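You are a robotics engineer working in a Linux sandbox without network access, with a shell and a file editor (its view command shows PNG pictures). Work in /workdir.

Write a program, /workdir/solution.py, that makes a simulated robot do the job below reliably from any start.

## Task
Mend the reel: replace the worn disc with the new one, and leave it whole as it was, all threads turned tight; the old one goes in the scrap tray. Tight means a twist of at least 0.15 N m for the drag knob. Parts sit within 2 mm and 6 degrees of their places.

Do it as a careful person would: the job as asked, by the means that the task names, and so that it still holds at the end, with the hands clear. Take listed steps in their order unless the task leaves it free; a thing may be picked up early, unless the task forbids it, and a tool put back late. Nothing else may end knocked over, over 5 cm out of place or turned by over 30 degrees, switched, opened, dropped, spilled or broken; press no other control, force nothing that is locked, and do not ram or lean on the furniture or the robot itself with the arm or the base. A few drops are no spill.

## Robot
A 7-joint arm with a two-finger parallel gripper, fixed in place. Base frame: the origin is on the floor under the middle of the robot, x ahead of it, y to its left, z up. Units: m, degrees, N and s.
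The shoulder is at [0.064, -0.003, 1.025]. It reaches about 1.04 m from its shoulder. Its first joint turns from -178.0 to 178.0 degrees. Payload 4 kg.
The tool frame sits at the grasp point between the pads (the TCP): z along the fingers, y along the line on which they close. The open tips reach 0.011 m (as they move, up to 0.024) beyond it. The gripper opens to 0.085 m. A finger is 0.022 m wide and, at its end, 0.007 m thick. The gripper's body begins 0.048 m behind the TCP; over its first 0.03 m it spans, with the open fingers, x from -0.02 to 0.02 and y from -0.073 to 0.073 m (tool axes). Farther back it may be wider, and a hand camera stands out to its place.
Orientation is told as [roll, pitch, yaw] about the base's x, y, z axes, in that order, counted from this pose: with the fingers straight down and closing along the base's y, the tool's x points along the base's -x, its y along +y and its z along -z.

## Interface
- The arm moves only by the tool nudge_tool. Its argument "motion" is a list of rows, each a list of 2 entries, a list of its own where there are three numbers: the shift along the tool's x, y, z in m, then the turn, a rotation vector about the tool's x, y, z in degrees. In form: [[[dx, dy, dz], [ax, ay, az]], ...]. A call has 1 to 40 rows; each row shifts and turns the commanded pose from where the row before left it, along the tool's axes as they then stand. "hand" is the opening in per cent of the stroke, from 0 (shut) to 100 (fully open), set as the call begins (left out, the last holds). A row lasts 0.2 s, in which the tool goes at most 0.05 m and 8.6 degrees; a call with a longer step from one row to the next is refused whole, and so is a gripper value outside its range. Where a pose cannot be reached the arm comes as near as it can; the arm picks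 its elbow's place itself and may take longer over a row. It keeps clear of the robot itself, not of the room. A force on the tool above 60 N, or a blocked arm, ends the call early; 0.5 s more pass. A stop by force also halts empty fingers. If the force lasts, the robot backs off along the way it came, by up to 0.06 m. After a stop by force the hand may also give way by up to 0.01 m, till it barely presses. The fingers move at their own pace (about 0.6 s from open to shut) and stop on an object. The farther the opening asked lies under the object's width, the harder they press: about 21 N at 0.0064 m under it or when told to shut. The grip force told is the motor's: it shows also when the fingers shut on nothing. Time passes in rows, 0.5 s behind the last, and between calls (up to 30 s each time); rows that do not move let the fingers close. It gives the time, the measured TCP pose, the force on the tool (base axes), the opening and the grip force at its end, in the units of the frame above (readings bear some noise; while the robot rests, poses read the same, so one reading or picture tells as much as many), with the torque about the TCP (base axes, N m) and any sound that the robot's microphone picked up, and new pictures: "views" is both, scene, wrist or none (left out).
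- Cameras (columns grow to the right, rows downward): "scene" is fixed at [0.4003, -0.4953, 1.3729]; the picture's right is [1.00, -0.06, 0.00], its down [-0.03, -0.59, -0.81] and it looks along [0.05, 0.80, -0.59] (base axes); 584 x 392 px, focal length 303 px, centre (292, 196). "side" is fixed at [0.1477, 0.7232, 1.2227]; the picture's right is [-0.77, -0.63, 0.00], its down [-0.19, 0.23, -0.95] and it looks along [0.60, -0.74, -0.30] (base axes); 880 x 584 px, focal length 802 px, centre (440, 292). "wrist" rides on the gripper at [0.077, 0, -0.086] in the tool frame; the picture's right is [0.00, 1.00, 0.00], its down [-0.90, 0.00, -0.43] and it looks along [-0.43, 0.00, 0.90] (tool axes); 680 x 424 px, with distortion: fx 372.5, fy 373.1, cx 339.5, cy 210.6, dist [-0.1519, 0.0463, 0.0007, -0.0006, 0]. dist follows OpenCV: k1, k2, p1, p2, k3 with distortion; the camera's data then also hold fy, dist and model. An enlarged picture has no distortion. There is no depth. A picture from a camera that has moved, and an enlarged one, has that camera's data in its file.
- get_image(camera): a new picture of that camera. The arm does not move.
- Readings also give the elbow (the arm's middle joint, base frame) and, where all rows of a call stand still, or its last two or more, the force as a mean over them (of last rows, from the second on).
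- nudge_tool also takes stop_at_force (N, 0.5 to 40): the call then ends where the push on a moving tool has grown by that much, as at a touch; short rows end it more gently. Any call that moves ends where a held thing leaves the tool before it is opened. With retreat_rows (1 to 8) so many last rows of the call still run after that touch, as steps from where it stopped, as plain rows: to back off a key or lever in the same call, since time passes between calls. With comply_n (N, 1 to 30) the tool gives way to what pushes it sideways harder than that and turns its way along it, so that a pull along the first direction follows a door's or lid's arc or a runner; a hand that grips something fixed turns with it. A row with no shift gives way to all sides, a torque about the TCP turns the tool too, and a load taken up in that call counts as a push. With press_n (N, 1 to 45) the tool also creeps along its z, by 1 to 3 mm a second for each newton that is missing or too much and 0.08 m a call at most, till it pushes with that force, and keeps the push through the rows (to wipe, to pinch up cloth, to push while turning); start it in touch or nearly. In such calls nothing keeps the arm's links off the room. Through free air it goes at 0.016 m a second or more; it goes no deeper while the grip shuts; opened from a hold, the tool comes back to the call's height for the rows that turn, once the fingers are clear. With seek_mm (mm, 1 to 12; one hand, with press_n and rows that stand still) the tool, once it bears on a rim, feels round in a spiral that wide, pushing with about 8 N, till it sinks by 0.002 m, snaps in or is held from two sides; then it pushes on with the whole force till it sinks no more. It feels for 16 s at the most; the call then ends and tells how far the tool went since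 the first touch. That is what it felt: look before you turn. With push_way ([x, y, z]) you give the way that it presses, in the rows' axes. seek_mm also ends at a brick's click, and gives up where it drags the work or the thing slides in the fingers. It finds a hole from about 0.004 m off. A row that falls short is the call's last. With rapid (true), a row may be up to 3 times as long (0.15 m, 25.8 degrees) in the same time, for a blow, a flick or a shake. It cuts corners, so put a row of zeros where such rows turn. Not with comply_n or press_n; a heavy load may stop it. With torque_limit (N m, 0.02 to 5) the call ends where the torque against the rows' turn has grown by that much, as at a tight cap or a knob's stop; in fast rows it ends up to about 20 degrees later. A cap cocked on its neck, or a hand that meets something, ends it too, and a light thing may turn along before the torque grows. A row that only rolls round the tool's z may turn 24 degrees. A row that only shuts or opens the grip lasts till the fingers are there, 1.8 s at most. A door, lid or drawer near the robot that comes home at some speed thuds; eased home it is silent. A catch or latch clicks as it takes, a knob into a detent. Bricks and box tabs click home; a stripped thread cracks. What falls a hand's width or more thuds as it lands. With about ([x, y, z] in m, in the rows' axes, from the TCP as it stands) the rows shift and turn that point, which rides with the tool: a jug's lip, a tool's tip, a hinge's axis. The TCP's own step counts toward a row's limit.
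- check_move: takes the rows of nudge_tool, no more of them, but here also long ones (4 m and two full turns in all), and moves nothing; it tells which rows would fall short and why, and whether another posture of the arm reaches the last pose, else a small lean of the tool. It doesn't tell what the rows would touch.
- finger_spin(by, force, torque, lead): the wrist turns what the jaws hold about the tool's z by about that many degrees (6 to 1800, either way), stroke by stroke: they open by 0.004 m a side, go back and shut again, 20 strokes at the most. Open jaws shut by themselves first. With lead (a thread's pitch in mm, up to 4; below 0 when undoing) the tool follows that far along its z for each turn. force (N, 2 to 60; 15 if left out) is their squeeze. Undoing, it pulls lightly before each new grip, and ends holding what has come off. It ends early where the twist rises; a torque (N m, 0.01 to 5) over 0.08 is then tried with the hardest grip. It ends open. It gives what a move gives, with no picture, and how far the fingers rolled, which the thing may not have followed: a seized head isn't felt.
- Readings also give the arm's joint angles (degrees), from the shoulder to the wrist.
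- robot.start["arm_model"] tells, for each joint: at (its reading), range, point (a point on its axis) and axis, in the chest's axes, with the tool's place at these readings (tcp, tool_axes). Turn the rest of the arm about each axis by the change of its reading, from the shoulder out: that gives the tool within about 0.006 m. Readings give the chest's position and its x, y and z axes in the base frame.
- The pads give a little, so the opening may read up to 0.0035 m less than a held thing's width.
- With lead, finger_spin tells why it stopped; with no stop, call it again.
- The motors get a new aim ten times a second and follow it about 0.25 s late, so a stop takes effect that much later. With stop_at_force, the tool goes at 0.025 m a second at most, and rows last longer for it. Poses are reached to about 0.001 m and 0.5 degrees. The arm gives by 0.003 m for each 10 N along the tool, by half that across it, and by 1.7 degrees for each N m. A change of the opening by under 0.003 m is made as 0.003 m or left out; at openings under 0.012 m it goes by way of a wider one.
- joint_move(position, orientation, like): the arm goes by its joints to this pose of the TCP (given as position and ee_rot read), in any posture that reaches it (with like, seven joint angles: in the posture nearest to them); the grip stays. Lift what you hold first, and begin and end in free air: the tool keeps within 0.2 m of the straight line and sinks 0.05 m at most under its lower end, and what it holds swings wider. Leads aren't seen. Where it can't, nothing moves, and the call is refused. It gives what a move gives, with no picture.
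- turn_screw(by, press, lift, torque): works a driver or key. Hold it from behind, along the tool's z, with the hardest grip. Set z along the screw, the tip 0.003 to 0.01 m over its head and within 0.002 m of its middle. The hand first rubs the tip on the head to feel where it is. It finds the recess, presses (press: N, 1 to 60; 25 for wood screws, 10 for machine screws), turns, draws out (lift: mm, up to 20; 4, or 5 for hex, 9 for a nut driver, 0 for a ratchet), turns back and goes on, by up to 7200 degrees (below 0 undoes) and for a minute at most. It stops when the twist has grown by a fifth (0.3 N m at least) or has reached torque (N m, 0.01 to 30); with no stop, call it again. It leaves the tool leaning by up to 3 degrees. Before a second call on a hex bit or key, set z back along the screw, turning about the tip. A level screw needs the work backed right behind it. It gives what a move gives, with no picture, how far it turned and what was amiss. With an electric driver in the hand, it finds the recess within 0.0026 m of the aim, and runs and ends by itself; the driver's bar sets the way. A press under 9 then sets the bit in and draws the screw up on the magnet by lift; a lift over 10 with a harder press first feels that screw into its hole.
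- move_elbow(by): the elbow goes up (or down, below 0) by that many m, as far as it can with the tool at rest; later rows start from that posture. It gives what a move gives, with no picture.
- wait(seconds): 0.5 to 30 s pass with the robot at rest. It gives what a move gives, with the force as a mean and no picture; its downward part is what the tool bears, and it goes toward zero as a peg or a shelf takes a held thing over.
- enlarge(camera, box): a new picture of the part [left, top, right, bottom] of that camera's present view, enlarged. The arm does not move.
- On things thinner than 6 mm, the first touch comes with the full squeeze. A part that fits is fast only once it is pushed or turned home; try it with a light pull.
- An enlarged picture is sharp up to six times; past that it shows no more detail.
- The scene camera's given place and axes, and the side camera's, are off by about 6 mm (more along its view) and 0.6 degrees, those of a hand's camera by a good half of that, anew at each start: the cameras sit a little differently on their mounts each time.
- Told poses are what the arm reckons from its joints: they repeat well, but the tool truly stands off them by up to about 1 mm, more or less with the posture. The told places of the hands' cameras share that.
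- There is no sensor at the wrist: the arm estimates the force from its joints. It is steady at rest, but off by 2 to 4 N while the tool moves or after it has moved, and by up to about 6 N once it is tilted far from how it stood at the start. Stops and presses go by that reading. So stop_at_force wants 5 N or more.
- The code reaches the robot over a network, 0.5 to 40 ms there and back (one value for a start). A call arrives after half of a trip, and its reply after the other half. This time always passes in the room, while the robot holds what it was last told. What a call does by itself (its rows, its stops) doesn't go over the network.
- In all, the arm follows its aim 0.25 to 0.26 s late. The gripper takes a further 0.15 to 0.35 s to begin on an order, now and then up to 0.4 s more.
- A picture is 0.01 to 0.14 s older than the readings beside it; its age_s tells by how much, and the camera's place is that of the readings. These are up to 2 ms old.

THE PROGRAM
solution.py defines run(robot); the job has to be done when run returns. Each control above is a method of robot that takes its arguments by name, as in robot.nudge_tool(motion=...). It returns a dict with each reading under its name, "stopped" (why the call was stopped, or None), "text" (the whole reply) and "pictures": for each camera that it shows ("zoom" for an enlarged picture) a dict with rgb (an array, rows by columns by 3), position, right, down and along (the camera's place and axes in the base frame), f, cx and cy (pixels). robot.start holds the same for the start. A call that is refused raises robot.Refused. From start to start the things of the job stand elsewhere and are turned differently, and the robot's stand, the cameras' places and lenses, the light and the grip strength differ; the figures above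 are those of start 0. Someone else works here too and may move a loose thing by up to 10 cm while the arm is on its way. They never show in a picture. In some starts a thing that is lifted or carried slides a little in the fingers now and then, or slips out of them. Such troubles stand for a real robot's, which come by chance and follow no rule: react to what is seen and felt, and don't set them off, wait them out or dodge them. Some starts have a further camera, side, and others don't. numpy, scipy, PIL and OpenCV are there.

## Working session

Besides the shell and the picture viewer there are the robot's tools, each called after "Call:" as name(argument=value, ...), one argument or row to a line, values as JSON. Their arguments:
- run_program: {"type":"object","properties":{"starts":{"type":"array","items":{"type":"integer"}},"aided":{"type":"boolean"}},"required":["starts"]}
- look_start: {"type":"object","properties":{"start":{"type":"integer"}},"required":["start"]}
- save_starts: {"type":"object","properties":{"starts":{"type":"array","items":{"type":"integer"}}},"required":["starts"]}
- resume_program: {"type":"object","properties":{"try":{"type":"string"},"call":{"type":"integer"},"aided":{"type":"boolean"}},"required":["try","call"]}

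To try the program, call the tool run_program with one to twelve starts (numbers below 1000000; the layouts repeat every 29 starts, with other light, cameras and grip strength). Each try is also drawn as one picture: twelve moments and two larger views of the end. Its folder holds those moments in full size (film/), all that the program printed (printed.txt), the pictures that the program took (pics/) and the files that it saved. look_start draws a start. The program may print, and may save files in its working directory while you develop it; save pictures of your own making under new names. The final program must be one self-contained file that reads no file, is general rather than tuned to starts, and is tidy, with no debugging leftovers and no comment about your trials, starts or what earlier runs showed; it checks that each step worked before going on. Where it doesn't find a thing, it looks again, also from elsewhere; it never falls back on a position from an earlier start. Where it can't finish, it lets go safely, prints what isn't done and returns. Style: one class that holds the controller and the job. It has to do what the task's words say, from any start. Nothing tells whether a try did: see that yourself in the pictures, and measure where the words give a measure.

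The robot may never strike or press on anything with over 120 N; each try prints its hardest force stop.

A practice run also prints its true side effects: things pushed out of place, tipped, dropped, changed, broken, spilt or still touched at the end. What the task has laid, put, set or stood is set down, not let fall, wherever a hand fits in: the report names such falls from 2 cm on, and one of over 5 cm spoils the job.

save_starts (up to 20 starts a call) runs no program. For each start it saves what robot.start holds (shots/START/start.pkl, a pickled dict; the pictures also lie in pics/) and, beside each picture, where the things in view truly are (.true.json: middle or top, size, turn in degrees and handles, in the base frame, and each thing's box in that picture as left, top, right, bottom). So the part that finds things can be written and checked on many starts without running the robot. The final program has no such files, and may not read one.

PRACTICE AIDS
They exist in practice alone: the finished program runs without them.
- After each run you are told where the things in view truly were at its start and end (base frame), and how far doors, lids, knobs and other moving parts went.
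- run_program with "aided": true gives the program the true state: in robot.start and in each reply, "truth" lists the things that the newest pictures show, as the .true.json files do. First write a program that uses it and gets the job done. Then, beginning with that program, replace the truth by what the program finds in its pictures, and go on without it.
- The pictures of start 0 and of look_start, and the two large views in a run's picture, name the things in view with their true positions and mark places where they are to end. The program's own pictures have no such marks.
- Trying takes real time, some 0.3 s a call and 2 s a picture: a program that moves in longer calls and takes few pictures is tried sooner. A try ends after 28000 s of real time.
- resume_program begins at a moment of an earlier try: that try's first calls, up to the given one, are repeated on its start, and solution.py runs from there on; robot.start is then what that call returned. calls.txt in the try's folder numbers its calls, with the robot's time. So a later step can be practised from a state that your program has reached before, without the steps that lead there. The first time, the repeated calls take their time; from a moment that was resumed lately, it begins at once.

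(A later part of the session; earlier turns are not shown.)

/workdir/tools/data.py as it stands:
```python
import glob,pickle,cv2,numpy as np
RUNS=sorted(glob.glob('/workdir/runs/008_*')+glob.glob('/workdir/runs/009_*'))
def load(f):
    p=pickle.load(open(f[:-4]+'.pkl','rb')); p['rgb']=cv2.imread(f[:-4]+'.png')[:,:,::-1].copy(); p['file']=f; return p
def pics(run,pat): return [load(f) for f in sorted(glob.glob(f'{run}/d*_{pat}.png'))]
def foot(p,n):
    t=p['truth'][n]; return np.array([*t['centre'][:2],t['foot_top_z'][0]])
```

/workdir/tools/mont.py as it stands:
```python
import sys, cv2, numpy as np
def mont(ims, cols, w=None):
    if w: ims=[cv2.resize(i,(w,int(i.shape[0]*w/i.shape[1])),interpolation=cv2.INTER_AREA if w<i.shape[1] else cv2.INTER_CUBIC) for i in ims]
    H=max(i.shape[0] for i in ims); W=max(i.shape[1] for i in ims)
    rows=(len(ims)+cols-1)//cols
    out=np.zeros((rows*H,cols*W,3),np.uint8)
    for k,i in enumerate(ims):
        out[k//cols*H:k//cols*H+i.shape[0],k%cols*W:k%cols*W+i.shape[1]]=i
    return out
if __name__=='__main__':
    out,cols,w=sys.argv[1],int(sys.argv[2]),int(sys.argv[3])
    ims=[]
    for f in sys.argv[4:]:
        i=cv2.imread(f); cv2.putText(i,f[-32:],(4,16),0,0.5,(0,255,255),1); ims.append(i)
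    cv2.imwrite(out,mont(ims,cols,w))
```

```bash
cd /workdir; cat dev/tail.py; cat dev/build.sh; cat dev/common.py; ls runs/010_start14 | head -30; wc runs/010_start14/log.txt
```

```text
# ======================= development only =======================
import pickle, time, traceback, sys
def _instrument():
    C = ReelMender
    log = open('log.txt', 'w'); S = Record(depth=0, n=0, truth={}, seen=set(), t=0)
    def say(*a): print('%6.1f' % S.t, '  ' * S.depth + ' '.join(map(str, a)), file=log, flush=True)
    def fmt(x):
        if isinstance(x, Record):
            if hasattr(x, 'name'): return x.name
            if hasattr(x, 'foot'): return 'foot%s tilt%.1f s%.2f%s' % (np.round(x.foot * 1e3, 1).tolist(), angle_between(x.axis, UP), getattr(x, 'score', -1), '' if getattr(x, 'heading', None) is None else ' h%.0f' % x.heading)
            if hasattr(x, 'middle'): return 'tray%s h%.0f s%.2f' % (np.round(x.middle * 1e3).tolist(), x.heading, x.score)
            return 'view'
        if isinstance(x, np.ndarray): return str(np.round(x * 1e3, 1).tolist()) if x.shape == (3,) else 'yl' + str(np.round(pose_vector(np.zeros(3), x)[3:]).tolist()) if x.shape == (3, 3) else 'arr'
        if isinstance(x, (tuple, list)): return '(' + ','.join(fmt(y) for y in x[:4]) + ')'
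        if isinstance(x, float): return '%.4f' % x
        return str(x)[:40]
    def truth(name):
        t = S.truth.get(name)
        return 'TRUE %s z%s tilt%s yaw%s%s' % (t['centre'], t['foot_top_z'], t['tilt'], t['yaw'], '' if name in S.seen else ' OLD') if t and 'centre' in t else ''
    def wrapm(name):
        f = getattr(C, name)
        def g(self, *a, **k):
            brief = name in ('spot_on_spindle', 'spot_on_bench', 'plan_grasp', 'parking_spot', 'touch_knob', 'check_held')
            if not brief: say(name, *map(fmt, a))
            S.depth += 1; before = fmt(self.held_pose()) if name == 'check_held' else ''
            try: r = f(self, *a, **k)
            except Exception as e:
                S.depth -= 1; say('!!', name, repr(e)[:150]); raise
            S.depth -= 1
            if name == 'check_held': say('held', before, '->', fmt(self.held_pose()), truth(self.held.part.name))
            elif name in ('find_tray',): say('=', fmt(self.tray), truth('scrap tray'))
            elif name == 'survey': say('= base', fmt(self.base), 'mount', np.round(self.mount[:3] * 1e3, 1), np.round(np.degrees(self.mount[3:]), 2), self.reel_heading, self.spool_heading, truth('drag knob')); pickle.dump(self.floor, open('floor.pkl', 'wb'))
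            elif r is not None: say('=', name, fmt(r), truth(a[0].name) if name in ('find', 'examine') else '')
            return r
        setattr(C, name, g)
    for n in 'survey find find_tray examine spot_on_spindle spot_on_bench plan_grasp pick park parking_spot touch_knob check_held take_off scrap put_on screw_on let_go aim fetch set_down'.split(): wrapm(n)
    for n in ('search', 'search_tray', 'refine'):
        def wrapf(n, f=globals()[n]):
            def g(*a, **k):
                r = f(*a, **k)
                if sys._getframe(1).f_code.co_name not in ('search', 'spot_on_spindle', 'spot_on_bench'): say('.', n, fmt(r))
                return r
            globals()[n] = g
        wrapf(n)
    read = C.read
    def rd(self, o):
        S.t = o['time']; S.calls = getattr(S, 'calls', -1) + 1
        extra = [l[:130] for l in o['text'].split('\n') if l.split(':')[0] not in ('time', 'position', 'ee_rot', 'wrist_force', 'ft_torque', 'opening', 'grip_force', 'joint angles', 'elbow', 'chest position', 'chest axes', 'mean force', "joints allow a turn about the tool's z of") and 'changed by as much' not in l]
        say('  #%d' % S.calls, np.round(np.array(o['position']) * 1e3, 1).tolist(), [round(x) for x in o['ee_rot']], 'o%.1f' % (o['opening'] * 1e3), 'F', o['wrist_force'], 'j3 %d j7 %d' % (o['joint angles'][2], o['joint angles'][6]), 'STOP' if o['stopped'] else '', *extra)
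        return read(self, o)
    C.read = rd
    class Spy:
        def __init__(s, r): s.r = r
        def __getattr__(s, n):
            f = getattr(s.r, n)
            if n not in ('get_image', 'enlarge'): return f
            def g(**k):
                o = f(**k); S.seen = set(); S.calls += 1
                for x in o.get('truth') or []:
                    if 'centre' in x or x['name'] not in S.truth: S.truth[x['name']] = x; S.seen.add(x['name'])
                return o
            return g
    pic = C.picture
    def pc(self, box=None):
        p = pic(self, box); name = 'd%03d' % S.n; S.n += 1; say('  #%d pic' % S.calls, name)
        cv2.imwrite(name + '.png', p['rgb'][:, :, ::-1])
        pickle.dump(dict({k: v for k, v in p.items() if k != 'rgb'}, truth={k: S.truth[k] for k in S.seen}, state={k: v for k, v in vars(self).items() if k not in ('robot', 'setbacks', 'floor')}), open(name + '.pkl', 'wb'))
        return p
    C.picture = pc
    return Spy
_plain_run = run
def run(robot):
    _plain_run(_instrument()(robot))
#!/bin/sh
cd /workdir/dev
if [ "$1" = final ]; then cat part1.py part2.py > ../solution.py; else cat part1.py part2.py tail.py $1 > ../solution.py; fi
python3 -m py_compile ../solution.py && wc -l ../solution.py
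import sys,time; sys.path[:0]=['/workdir/tools','/workdir/dev']
from data import *
from part1 import *
from mont import mont
np.set_printoptions(linewidth=220,suppress=True)
M=pickle.load(open('/workdir/tools/cal0.pkl','rb'))
def matof(run): return mat_colour(pics(run,'overview')[0]['rgb'])
def V(p,run,mat=None):
    p['in front']=[q@p['R'].T+p['tcp'] for q in hand_pieces(round(p['opening'],3))[:4]]
    return view_of(p,M[run][:6],matof(run) if mat is None else mat)
def draw(v,n,s,im=None):
    im=v.picture['rgb'][:,:,::-1].copy() if im is None else im
    for r,z in SHAPES[n]['rings']:
        for u in project(v,s.foot+circle(r,z,40)/1e3@swing(s.axis).T): cv2.circle(im,(int(round(u[0])),int(round(u[1]))),1,(255,0,255),-1)
    return im
calls.txt
d000.pkl
d000.png
d001.pkl
d001.png
d002.pkl
d002.png
d003.pkl
d003.png
d004.pkl
d004.png
d005.pkl
d005.png
d006.pkl
d006.png
d007.pkl
d007.png
d008.pkl
d008.png
d009.pkl
d009.png
d010.pkl
d010.png
d011.pkl
d011.png
d012.pkl
d012.png
d013.pkl
d013.png
d014.pkl
  485  5523 34049 runs/010_start14/log.txt
```

```bash
cd /workdir; sed -n 1,250p runs/010_start14/log.txt | cut -c1-220
```

```text
   0.0   #0 [349.1, 351.9, 1052.9] [0, 0, 0] o85.1 F [-0.1, 0.1, 0.0] j3 1 j7 129 
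   0.0 survey
   7.6     #1 [500.6, 49.4, 1150.2] [0, 0, -180] o85.1 F [1.8, 2.2, -0.1] j3 1 j7 -5 
   8.9     #2 [619.3, 20.5, 1159.3] [0, 22, 180] o85.1 F [0.0, 3.7, 0.8] j3 2 j7 -1 
   8.9     #3 pic d000
   8.9   . search foot[615.7, 198.8, 781.9] tilt0.0 s0.88
  13.1     #4 [495.5, 298.6, 1159.9] [-13, 18, 178] o85.1 F [-0.2, 2.2, -0.4] j3 -7 j7 -36 
  13.1     #5 pic d001
  15.7     #6 [596.7, 198.8, 955.5] [0, 0, -180] o85.1 F [0.9, 2.3, -1.1] j3 -3 j7 -21 
  15.7     #7 pic d002
  15.7   . search foot[611.7, 199.8, 829.8] tilt0.0 s0.92
  17.2     #8 [611.6, 199.9, 893.3] [0, 0, -180] o85.1 F [0.0, 2.8, 0.2] j3 -3 j7 -21 
  17.2     #9 pic d003
  17.2   . search foot[611.0, 200.1, 829.8] tilt0.0 s0.90
  20.8     #10 [611.9, 201.0, 895.1] [0, 0, 90] o85.1 F [0.8, 2.3, -1.0] j3 18 j7 -100 
  20.8     #11 pic d004
  20.8   . search foot[610.6, 198.5, 830.7] tilt0.0 s0.90
  22.4     #12 [569.5, 238.4, 938.9] [0, 0, 90] o85.1 F [0.0, 2.2, -1.6] j3 19 j7 -105 
  22.4     #13 pic d005
  22.4   . search foot[610.9, 198.6, 829.9] tilt0.0 s0.92
  25.8     #14 [579.0, 150.1, 920.1] [0, 0, 180] o85.1 F [1.3, 1.7, -0.8] j3 -4 j7 -18 
  25.8     #15 pic d006
  25.8   . search foot[610.0, 200.0, 831.1] tilt0.0 s0.89
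  29.3     #16 [580.1, 158.6, 940.1] [0, 0, -90] o85.1 F [2.0, 2.6, -0.6] j3 -26 j7 60 
  29.3     #17 pic d007
  29.3   . search foot[610.6, 198.9, 830.4] tilt0.0 s0.92
  30.9     #18 [609.6, 199.6, 895.4] [0, 0, -90] o85.1 F [0.5, 0.8, -1.1] j3 -24 j7 57 
  30.9     #19 pic d008
  30.9   . search foot[609.7, 198.2, 830.2] tilt0.0 s0.86
  34.4       #20 [610.3, 199.8, 892.8] [0, 0, -180] o0.0 F [0.8, 2.3, -0.2] j3 -2 j7 -20 
  37.5       #21 [609.6, 199.8, 875.9] [0, 0, -180] o0.0 F [1.2, 1.7, 0.6] j3 -2 j7 -20 STOP
  38.6       #22 [609.4, 199.8, 895.6] [0, 0, -180] o0.0 F [-0.8, 2.0, -0.1] j3 -2 j7 -20 
  38.6   = touch_knob 0.8519 
  38.6   find_tray <itertools.chain object at 0x7fafb5b243a
  38.6     . search_tray tray[511.0, -51.0, 730.0] h66 s0.98
  38.6   = tray[511.0, -51.0, 730.0] h66 s0.98 TRUE [0.51, -0.049, 0.741] z[0.73, 0.752] tilt0 yaw-114.0
  38.6   = spot_on_bench foot[691.9, 77.7, 729.9] tilt0.0 s0.87 
  38.6   = spot_on_bench foot[690.9, 77.9, 729.9] tilt0.0 s0.77 
  38.6 = base [609.9, 199.5, 729.9] mount [ 0.4  2.9 -0. ] [-0.08  0.04 -0.41] 0.0 -180.0 TRUE [0.61, 0.2, 0.843] z[0.834, 0.852] tilt0 yaw-90.0
  38.6 take_off drag knob
  38.6   find drag knob
  40.8       #23 [610.3, 199.4, 905.6] [0, 0, 180] o82.9 F [1.3, 1.3, 0.1] j3 -2 j7 -21 
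  40.8       #24 pic d009
  40.8     = spot_on_spindle foot[609.9, 199.5, 833.0] tilt0.0 s0.90 
  40.8     = spot_on_bench foot[554.2, 160.4, 811.5] tilt0.0 s0.00 
  40.8   = find foot[609.9, 199.5, 833.0] tilt0.0 s0.90 TRUE [0.61, 0.2, 0.843] z[0.834, 0.852] tilt0 yaw-90.0
  40.8   pick drag knob foot[609.9, 199.5, 833.0] tilt0.0 s0.90
  40.8     = plan_grasp ([609.9, 199.5, 859.0],yl[180.0, 0.0, 0.0]) 
  42.6       #25 [609.6, 199.2, 888.8] [0, 0, 180] o48.1 F [1.4, 2.2, 0.7] j3 -2 j7 -21 
  44.4       #26 [610.0, 199.9, 859.4] [0, 0, -180] o48.1 F [-0.3, 1.9, -0.4] j3 -2 j7 -20 
 122.6       #27 [609.9, 199.6, 861.3] [0, 0, 30] o51.1 F [-0.2, 0.5, 0.2] j3 -46 j7 165  fingers rolled: -930.0 strokes: 6
 192.6       #28 [610.0, 199.6, 863.8] [0, -1, 30] o51.1 F [-0.2, 2.4, 0.6] j3 -46 j7 165  fingers rolled: -720.0 strokes: 5
 244.2       #29 [609.8, 199.0, 870.5] [1, -1, 30] o34.0 F [0.7, 2.1, -1.4] j3 -46 j7 165 STOP fingers rolled: -540.0 strokes: 4 stopped: it has come off its thread and is still held
 245.0       #30 [609.9, 199.0, 870.5] [1, -1, 30] o34.0 F [0.7, 2.2, -1.3] j3 -46 j7 165 
 245.9       #31 [610.1, 199.1, 880.6] [0, -1, 30] o34.0 F [0.4, 1.5, -0.8] j3 -46 j7 165 
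 245.9   park
 245.9     = parking_spot [439.9, 199.5, 729.9] 
 252.0       #32 [439.5, 199.9, 770.1] [0, 0, -180] o34.0 F [1.6, 1.3, -1.5] j3 7 j7 -18 
 252.0     set_down 0.0300
 254.5         #33 [439.8, 199.0, 756.1] [0, 0, -180] o34.0 F [1.1, 0.8, -0.9] j3 6 j7 -18 STOP
 255.6         #34 [439.8, 199.0, 756.1] [0, 0, -180] o48.1 F [1.1, 0.8, -0.7] j3 6 j7 -18 
 257.1         #35 [439.3, 199.2, 806.6] [0, 0, -180] o48.1 F [1.2, 2.4, -1.3] j3 8 j7 -19 
 257.1   find drag knob
 258.6       #36 [440.2, 199.4, 904.4] [0, 0, 180] o85.1 F [0.0, 1.3, -1.3] j3 10 j7 -22 
 258.6       #37 pic d010
 258.6     = spot_on_spindle foot[609.9, 199.5, 830.9] tilt0.0 s0.00 
 258.6     = spot_on_bench foot[439.5, 199.4, 729.9] tilt0.0 s0.93 
 258.6   = find foot[439.5, 199.4, 729.9] tilt0.0 s0.93 TRUE [0.44, 0.199, 0.739] z[0.73, 0.748] tilt0 yaw88.0
 258.6 take_off drag collar
 258.6   find drag collar
 261.4       #38 [610.7, 198.4, 904.0] [0, 0, 180] o85.1 F [0.2, 2.6, -0.9] j3 9 j7 -15 
 261.4       #39 pic d011
 261.4     = spot_on_spindle foot[609.9, 199.5, 821.0] tilt0.0 s0.67 
 261.4     = spot_on_bench foot[551.5, 194.1, 831.9] tilt0.0 s0.00 
 261.4   = find foot[609.9, 199.5, 821.0] tilt0.0 s0.67 TRUE [0.61, 0.2, 0.828] z[0.822, 0.834] tilt0 yaw-90.0
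 261.4   pick drag collar foot[609.9, 199.5, 821.0] tilt0.0 s0.67
 261.4     = plan_grasp ([609.9, 199.5, 846.0],yl[180.0, 0.0, 0.0]) 
 263.1       #40 [609.3, 200.3, 890.4] [0, 0, 180] o41.4 F [0.3, 2.1, 1.7] j3 9 j7 -15 
 265.4       #41 [610.0, 199.5, 846.2] [0, 0, -180] o41.4 F [-0.2, 2.5, 0.0] j3 9 j7 -14 
 266.5       #42 [609.9, 199.5, 846.2] [0, 0, -180] o28.1 F [-0.2, 2.5, 0.0] j3 9 j7 -14 
 268.2       #43 [610.2, 199.3, 879.2] [0, 0, -180] o28.1 F [3.3, 1.6, -1.9] j3 9 j7 -14 
 268.2   park
 268.2     = parking_spot [559.9, 369.5, 729.9] 
 270.9       #44 [560.0, 369.7, 769.6] [0, 0, 180] o17.8 F [1.1, 2.2, 0.1] j3 9 j7 -30 STOP stopped in row 10: the held thing left the tool; the commanded pose is now the measured one
 270.9   !! park RuntimeError('the drag collar slipped from the fingers')
 270.9 !! take_off RuntimeError('the drag collar slipped from the fingers')
 270.9 let_go
 272.0     #45 [560.1, 369.6, 769.7] [0, 0, 180] o31.4 F [1.3, 2.6, 0.1] j3 9 j7 -30 
 273.5     #46 [559.3, 369.6, 819.8] [0, 0, 180] o31.4 F [0.5, 2.0, -0.7] j3 10 j7 -31 
 273.5 take_off drag collar
 273.5   find drag collar
 275.3       #47 [560.6, 369.8, 904.8] [0, 0, 180] o85.1 F [1.7, 2.0, 0.0] j3 10 j7 -31 
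 275.3       #48 pic d012
 275.3     = spot_on_spindle foot[609.9, 199.5, 818.9] tilt0.0 s0.00 
 275.3     = spot_on_bench foot[566.9, 348.2, 729.9] tilt0.0 s0.95 
 275.3   = find foot[566.9, 348.2, 729.9] tilt0.0 s0.95 TRUE [0.567, 0.348, 0.736] z[0.73, 0.742] tilt0 yaw-106.0
 275.3 take_off line spool
 275.3   find line spool
 277.8       #49 [609.9, 199.4, 905.3] [0, 0, 180] o85.1 F [0.4, 3.3, 0.1] j3 9 j7 -14 
 277.8       #50 pic d013
 277.8     = spot_on_spindle foot[609.9, 199.5, 777.9] tilt0.0 s0.65 
 277.8     = spot_on_bench foot[578.7, 238.4, 845.9] tilt0.0 s0.00 
 277.8   = find foot[609.9, 199.5, 777.9] tilt0.0 s0.65 h-180 TRUE [0.61, 0.2, 0.804] z[0.778, 0.831] tilt0 yaw-90.0
 277.8   pick line spool foot[609.9, 199.5, 777.9] tilt0.0 s0.65 h-180
 277.8     = plan_grasp ([609.9, 199.5, 836.4],yl[-180.0, 0.0, 0.0]) 
 279.7       #51 [609.8, 199.6, 888.9] [0, 0, 180] o47.4 F [0.6, 1.9, -1.0] j3 9 j7 -15 
 282.4       #52 [610.2, 199.5, 836.3] [0, 0, 180] o47.4 F [0.7, 1.8, -0.4] j3 9 j7 -14 
 283.7       #53 [610.2, 199.5, 836.3] [0, 0, 180] o34.0 F [0.7, 2.2, -0.9] j3 9 j7 -14 
 286.8       #54 [610.8, 199.3, 911.7] [0, 0, 180] o34.0 F [-0.9, 1.9, -2.5] j3 9 j7 -15 
 286.8   park
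 286.8     = parking_spot [459.9, 309.5, 729.9] 
 289.5       #55 [458.8, 308.8, 803.7] [0, 0, 180] o34.0 F [0.2, 1.5, -1.9] j3 9 j7 -30 
 289.5     set_down 0.0300
 292.2         #56 [459.3, 309.6, 788.3] [0, 0, 180] o34.0 F [1.2, 3.1, -0.7] j3 9 j7 -30 STOP
 293.4         #57 [459.3, 309.6, 788.4] [0, 0, 180] o47.7 F [1.0, 3.1, -0.3] j3 9 j7 -30 
 294.9         #58 [458.4, 309.4, 838.8] [0, 0, 180] o47.7 F [-0.1, 2.0, -1.7] j3 9 j7 -30 
 294.9   find line spool
 296.2       #59 [458.5, 309.0, 905.1] [0, 0, -180] o85.1 F [-0.2, 1.5, -0.9] j3 10 j7 -31 
 296.2       #60 pic d014
 296.2     = spot_on_spindle foot[609.9, 199.5, 774.9] tilt0.0 s0.00 
 296.2     = spot_on_bench foot[458.7, 309.9, 729.9] tilt0.0 s0.85 
 296.2   = find foot[458.7, 309.9, 729.9] tilt0.0 s0.85 h-180 TRUE [0.459, 0.31, 0.756] z[0.73, 0.783] tilt0 yaw-90.0
 296.2 take_off ratchet plate
 296.2   find ratchet plate
 299.1       #61 [609.2, 198.9, 904.4] [0, 0, -180] o85.1 F [0.1, 2.1, -0.2] j3 10 j7 -14 
 299.1       #62 pic d015
 299.1     = spot_on_spindle foot[609.9, 199.5, 771.4] tilt0.0 s0.82 
 299.1     = spot_on_bench foot[592.9, 184.8, 783.4] tilt0.0 s0.00 
 299.1   = find foot[609.9, 199.5, 771.4] tilt0.0 s0.82 TRUE [0.61, 0.2, 0.778] z[0.77, 0.786] tilt0 yaw-90.0
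 299.1   pick ratchet plate foot[609.9, 199.5, 771.4] tilt0.0 s0.82
 299.1     = plan_grasp ([609.9, 199.5, 800.4],yl[180.0, 0.0, 0.0]) 
 300.4       #63 [610.7, 200.1, 889.8] [0, 0, -180] o47.4 F [0.8, 0.8, -1.0] j3 10 j7 -14 
 304.5       #64 [608.7, 199.5, 799.8] [0, 0, -180] o47.4 F [1.1, 0.9, 0.4] j3 8 j7 -13 
 305.6       #65 [608.7, 199.5, 799.8] [0, 0, -180] o34.0 F [1.1, 1.0, 0.4] j3 8 j7 -13 
 308.9       #66 [608.6, 199.9, 882.4] [0, 0, 180] o34.0 F [0.6, 1.5, -1.6] j3 9 j7 -14 
 308.9   park
 308.9     = parking_spot [469.9, 109.5, 729.9] 
 311.4       #67 [468.7, 109.7, 772.2] [0, 0, -180] o34.0 F [0.1, 2.0, -1.9] j3 7 j7 -5 
 311.4     set_down 0.0300
 313.8         #68 [468.8, 109.6, 761.1] [0, 0, -180] o34.0 F [-0.6, 1.7, -1.5] j3 7 j7 -5 STOP
 314.9         #69 [468.8, 109.6, 761.1] [0, 0, -180] o48.1 F [-0.3, 1.7, -1.8] j3 7 j7 -5 
 316.4         #70 [469.0, 109.1, 811.2] [0, 0, -180] o48.1 F [-0.4, 2.8, -1.6] j3 8 j7 -6 
 316.4   find ratchet plate
 317.7       #71 [469.8, 110.3, 905.1] [0, 0, 180] o85.1 F [0.6, 1.2, -1.8] j3 10 j7 -9 
 317.7       #72 pic d016
 317.7     = spot_on_spindle foot[609.9, 199.5, 766.9] tilt0.0 s0.00 
 317.7     = spot_on_bench foot[469.7, 109.4, 729.9] tilt0.0 s0.96 
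 317.7   = find foot[469.7, 109.4, 729.9] tilt0.0 s0.96 TRUE [0.47, 0.11, 0.738] z[0.73, 0.746] tilt0 yaw-94.0
 317.7 scrap worn disc
 317.7   find worn disc
 320.4       #73 [610.8, 199.8, 904.4] [0, 0, -180] o85.1 F [-1.7, 1.9, 0.3] j3 9 j7 -15 
 320.4       #74 pic d017
 320.4     = spot_on_spindle foot[609.9, 199.5, 765.0] tilt0.0 s0.66 
 320.4     = spot_on_bench foot[600.0, 199.4, 777.9] tilt0.0 s0.00 
 320.4   = find foot[609.9, 199.5, 765.0] tilt0.0 s0.66 TRUE [0.61, 0.2, 0.775] z[0.766, 0.784] tilt0 yaw-90.0
 320.4   pick worn disc foot[609.9, 199.5, 765.0] tilt0.0 s0.66
 320.4     = plan_grasp ([609.9, 199.5, 794.5],yl[180.0, 0.0, 0.0]) 
 322.2       #75 [609.4, 198.5, 890.1] [0, 0, -180] o35.2 F [0.9, 0.7, -0.3] j3 9 j7 -15 
 326.7       #76 [610.1, 200.5, 796.0] [0, 0, -180] o35.2 F [-1.4, 0.7, 2.7] j3 8 j7 -14 
 328.0       #77 [610.3, 199.6, 796.0] [0, 0, 180] o21.8 F [-1.1, -0.9, 2.8] j3 8 j7 -14 
 331.5       #78 [609.8, 200.5, 883.2] [0, 0, -180] o21.8 F [0.3, 1.8, -1.1] j3 9 j7 -15 
 335.1     #79 [510.6, -50.7, 836.1] [0, 0, 180] o21.8 F [0.7, 1.4, -0.9] j3 8 j7 12 
 335.1     #80 pic d018
 335.1   . search_tray tray[510.0, -52.0, 730.0] h67 s0.63
 336.6     #81 [511.9, -52.1, 779.1] [0, 0, -180] o21.8 F [1.3, 1.8, -0.4] j3 7 j7 13 
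 336.6   set_down 0.0300
 339.2       #82 [511.2, -52.6, 764.1] [0, 0, -180] o21.8 F [-0.2, 1.5, 0.7] j3 6 j7 14 STOP
 340.3       #83 [511.2, -52.6, 764.0] [0, 0, -180] o34.8 F [0.0, 1.6, 0.4] j3 6 j7 14 
 341.8       #84 [511.1, -51.9, 813.8] [0, 0, -180] o34.8 F [1.3, 1.2, -1.0] j3 7 j7 13 
 341.8   find_tray <generator object ReelMender.look_round 
 343.6       #85 [510.8, -51.9, 905.2] [0, 0, -180] o85.1 F [0.8, 2.5, -0.3] j3 9 j7 11 
 343.6       #86 pic d019
 343.6     . search_tray tray[510.0, -51.0, 730.0] h66 s1.01
 343.6   = tray[510.0, -51.0, 730.0] h66 s1.01 TRUE [0.51, -0.049, 0.741] z[0.73, 0.752] tilt0 yaw-114.0
 343.6   find worn disc
 344.7       #87 [509.9, -52.3, 904.7] [0, 0, -180] o85.1 F [1.5, 1.7, -0.2] j3 8 j7 11 
 344.7       #88 pic d020
 344.7     = spot_on_spindle foot[609.9, 199.5, 762.9] tilt0.0 s0.00 
 344.7     = spot_on_bench foot[511.2, -52.2, 733.9] tilt0.0 s1.02 
 344.7   = find foot[511.2, -52.2, 733.9] tilt0.0 s1.02 TRUE [0.511, -0.052, 0.743] z[0.734, 0.751] tilt0 yaw-96.0
 344.7 put_on new disc
 344.7   find new disc
 348.0       #89 [692.5, 77.0, 904.1] [0, 0, -180] o85.1 F [0.8, 2.1, -0.8] j3 8 j7 -3 
 348.0       #90 pic d021
 348.0     = spot_on_spindle foot[609.9, 199.5, 783.6] tilt0.0 s0.00 
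 348.0     = spot_on_bench foot[691.2, 77.3, 729.9] tilt0.0 s1.04 
 348.0   = find foot[691.2, 77.3, 729.9] tilt0.0 s1.04 TRUE [0.692, 0.077, 0.739] z[0.73, 0.747] tilt0 yaw46.0
 348.0   fetch new disc foot[691.2, 77.3, 729.9] tilt0.0 s1.04
 348.0     pick new disc foot[691.2, 77.3, 729.9] tilt0.0 s1.04
 348.0       = plan_grasp ([691.2, 77.3, 759.4],yl[-120.0, 0.0, 0.0]) 
 351.3         #91 [692.5, 77.8, 814.6] [0, 0, -120] o35.5 F [1.0, 1.7, -0.3] j3 -4 j7 51 
 351.3         #92 pic d022
 351.3       . refine foot[691.3, 77.6, 729.9] tilt0.0 s0.79
 354.4         #93 [689.9, 77.3, 758.6] [0, 0, -120] o35.5 F [1.1, 1.1, 0.9] j3 -4 j7 50 
 355.5         #94 [690.4, 77.6, 759.1] [0, 0, -120] o21.8 F [1.7, 1.3, 0.2] j3 -4 j7 50 
 356.6         #95 [690.1, 77.3, 771.0] [0, 0, -120] o21.8 F [0.7, 1.8, 0.5] j3 -4 j7 50 
 356.6   aim 180
 359.1       #96 [608.6, 199.5, 887.4] [0, 0, -180] o21.8 F [1.1, 1.5, -0.9] j3 10 j7 -13 
 359.1         #97 pic d023
 359.1       . refine foot[608.4, 199.3, 858.2] tilt0.2 s0.49
 359.1       . refine foot[610.2, 199.5, 860.2] tilt1.4 s0.52
 359.1     held foot[609.1, 198.9, 858.2] tilt0.2 s-1.00 -> foot[608.4, 199.3, 858.2] tilt0.2 s-1.00 TRUE [0.609, 0.2, 0.867] z[0.858, 0.876] tilt0 yaw-13.0
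 359.9       #98 [611.3, 200.2, 878.2] [0, 0, 180] o21.8 F [0.9, 2.1, -0.5] j3 10 j7 -14 
 366.5     #99 [610.3, 199.9, 795.9] [0, 0, 180] o21.8 F [0.6, 2.2, 5.4] j3 9 j7 -13 
 368.0     #100 [610.1, 200.0, 795.9] [0, 0, 180] o34.8 F [2.2, 3.5, -0.5] j3 9 j7 -13 
 369.5     #101 [610.9, 200.0, 841.4] [0, 0, 180] o34.8 F [1.0, 2.1, -1.2] j3 10 j7 -14 
 369.5   find new disc
 371.1       #102 [609.6, 199.6, 905.0] [0, 0, -180] o85.1 F [2.2, 2.7, 0.2] j3 10 j7 -14 
 371.1       #103 pic d024
 371.1     = spot_on_spindle foot[609.9, 199.5, 765.0] tilt0.0 s0.78 
 371.1     = spot_on_bench foot[599.0, 199.4, 777.9] tilt0.0 s0.00 
 371.1   = find foot[609.9, 199.5, 765.0] tilt0.0 s0.78 TRUE [0.61, 0.2, 0.775] z[0.766, 0.783] tilt0 yaw-12.0
 371.1 put_on ratchet plate
 371.1   find ratchet plate
 373.8       #104 [469.1, 109.1, 904.8] [0, 0, 180] o85.1 F [0.8, 1.8, 0.2] j3 10 j7 -9 
 373.8       #105 pic d025
 373.8     = spot_on_spindle foot[609.9, 199.5, 766.9] tilt0.0 s0.00 
 373.8     = spot_on_bench foot[469.5, 110.2, 729.9] tilt0.0 s0.96 
 373.8   = find foot[469.5, 110.2, 729.9] tilt0.0 s0.96 TRUE [0.47, 0.11, 0.738] z[0.73, 0.746] tilt0 yaw-94.0
 373.8   fetch ratchet plate foot[469.5, 110.2, 729.9] tilt0.0 s0.96
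 373.8     pick ratchet plate foot[469.5, 110.2, 729.9] tilt0.0 s0.96
 373.8       = plan_grasp ([469.5, 110.2, 758.9],yl[180.0, 0.0, 0.0]) 
 375.8         #106 [469.2, 110.5, 813.7] [0, 0, -180] o48.1 F [2.4, 2.3, -0.4] j3 8 j7 -7 
 375.8         #107 pic d026
 375.8       . refine foot[470.5, 109.7, 729.9] tilt0.0 s0.86
 378.6         #108 [470.2, 109.9, 759.0] [0, 0, -180] o48.1 F [1.1, 1.1, 0.0] j3 7 j7 -6 
 379.8         #109 [470.3, 109.9, 759.2] [0, 0, -180] o34.0 F [1.2, 1.4, 0.3] j3 6 j7 -6 
 380.9         #110 [470.2, 109.8, 771.1] [0, 0, -180] o34.0 F [0.4, 1.7, -1.2] j3 7 j7 -6 
 380.9   aim 180
 383.6       #111 [610.6, 198.9, 887.5] [0, 0, -180] o34.0 F [0.9, 2.4, -1.6] j3 9 j7 -14 
 383.6         #112 pic d027
 383.6       . refine foot[610.4, 198.6, 858.2] tilt0.1 s0.53
 383.6       . refine foot[607.9, 198.6, 855.3] tilt0.4 s0.62
 383.6     held foot[610.8, 198.6, 858.2] tilt0.1 s-1.00 -> foot[607.9, 198.6, 855.3] tilt0.4 s-1.00 TRUE [0.61, 0.199, 0.866] z[0.858, 0.874] tilt0 yaw-94.0
 384.5       #113 [612.2, 199.8, 880.5] [0, 0, 180] o34.0 F [-0.3, 1.9, 0.3] j3 9 j7 -15 
 390.7     #114 [613.0, 200.0, 809.0] [0, 0, 180] o33.7 F [-0.2, 0.9, -0.8] j3 9 j7 -13 STOP
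 394.3     #115 [610.7, 198.8, 797.9] [-1, 0, 180] o33.7 F [1.3, 1.3, 0.4] j3 9 j7 -13 STOP the tool went since the first touch: [-0.0023, -0.001, -0.0108] stopped in row 10: it sank and bears again, or is held from two 
 395.1     #116 [611.0, 198.9, 797.9] [-1, 0, 180] o33.7 F [1.7, 1.4, -0.1] j3 9 j7 -13 
 396.1     #117 [611.0, 198.9, 797.9] [-1, 0, 180] o47.7 F [1.6, 1.6, -0.2] j3 9 j7 -13 
 397.7     #118 [610.7, 198.9, 848.0] [-1, 0, 180] o47.7 F [0.8, 2.4, -0.6] j3 9 j7 -13 
 397.7   find ratchet plate
 398.8       #119 [608.1, 198.6, 905.0] [0, 0, 180] o85.1 F [1.2, 2.0, -0.5] j3 10 j7 -15 
 398.8       #120 pic d028
 398.8     = spot_on_spindle foot[609.9, 199.5, 770.2] tilt0.0 s0.82 
 398.8     = spot_on_bench foot[593.5, 191.6, 782.5] tilt0.0 s0.00 
 398.8   = find foot[609.9, 199.5, 770.2] tilt0.0 s0.82 TRUE [0.611, 0.2, 0.778] z[0.77, 0.786] tilt0 yaw-99.0
 398.8 put_on line spool
 398.8   find line spool
 401.6       #121 [458.2, 309.6, 905.7] [0, 0, -180] o85.1 F [1.1, 1.8, -0.8] j3 9 j7 -32 
 401.6       #122 pic d029
```

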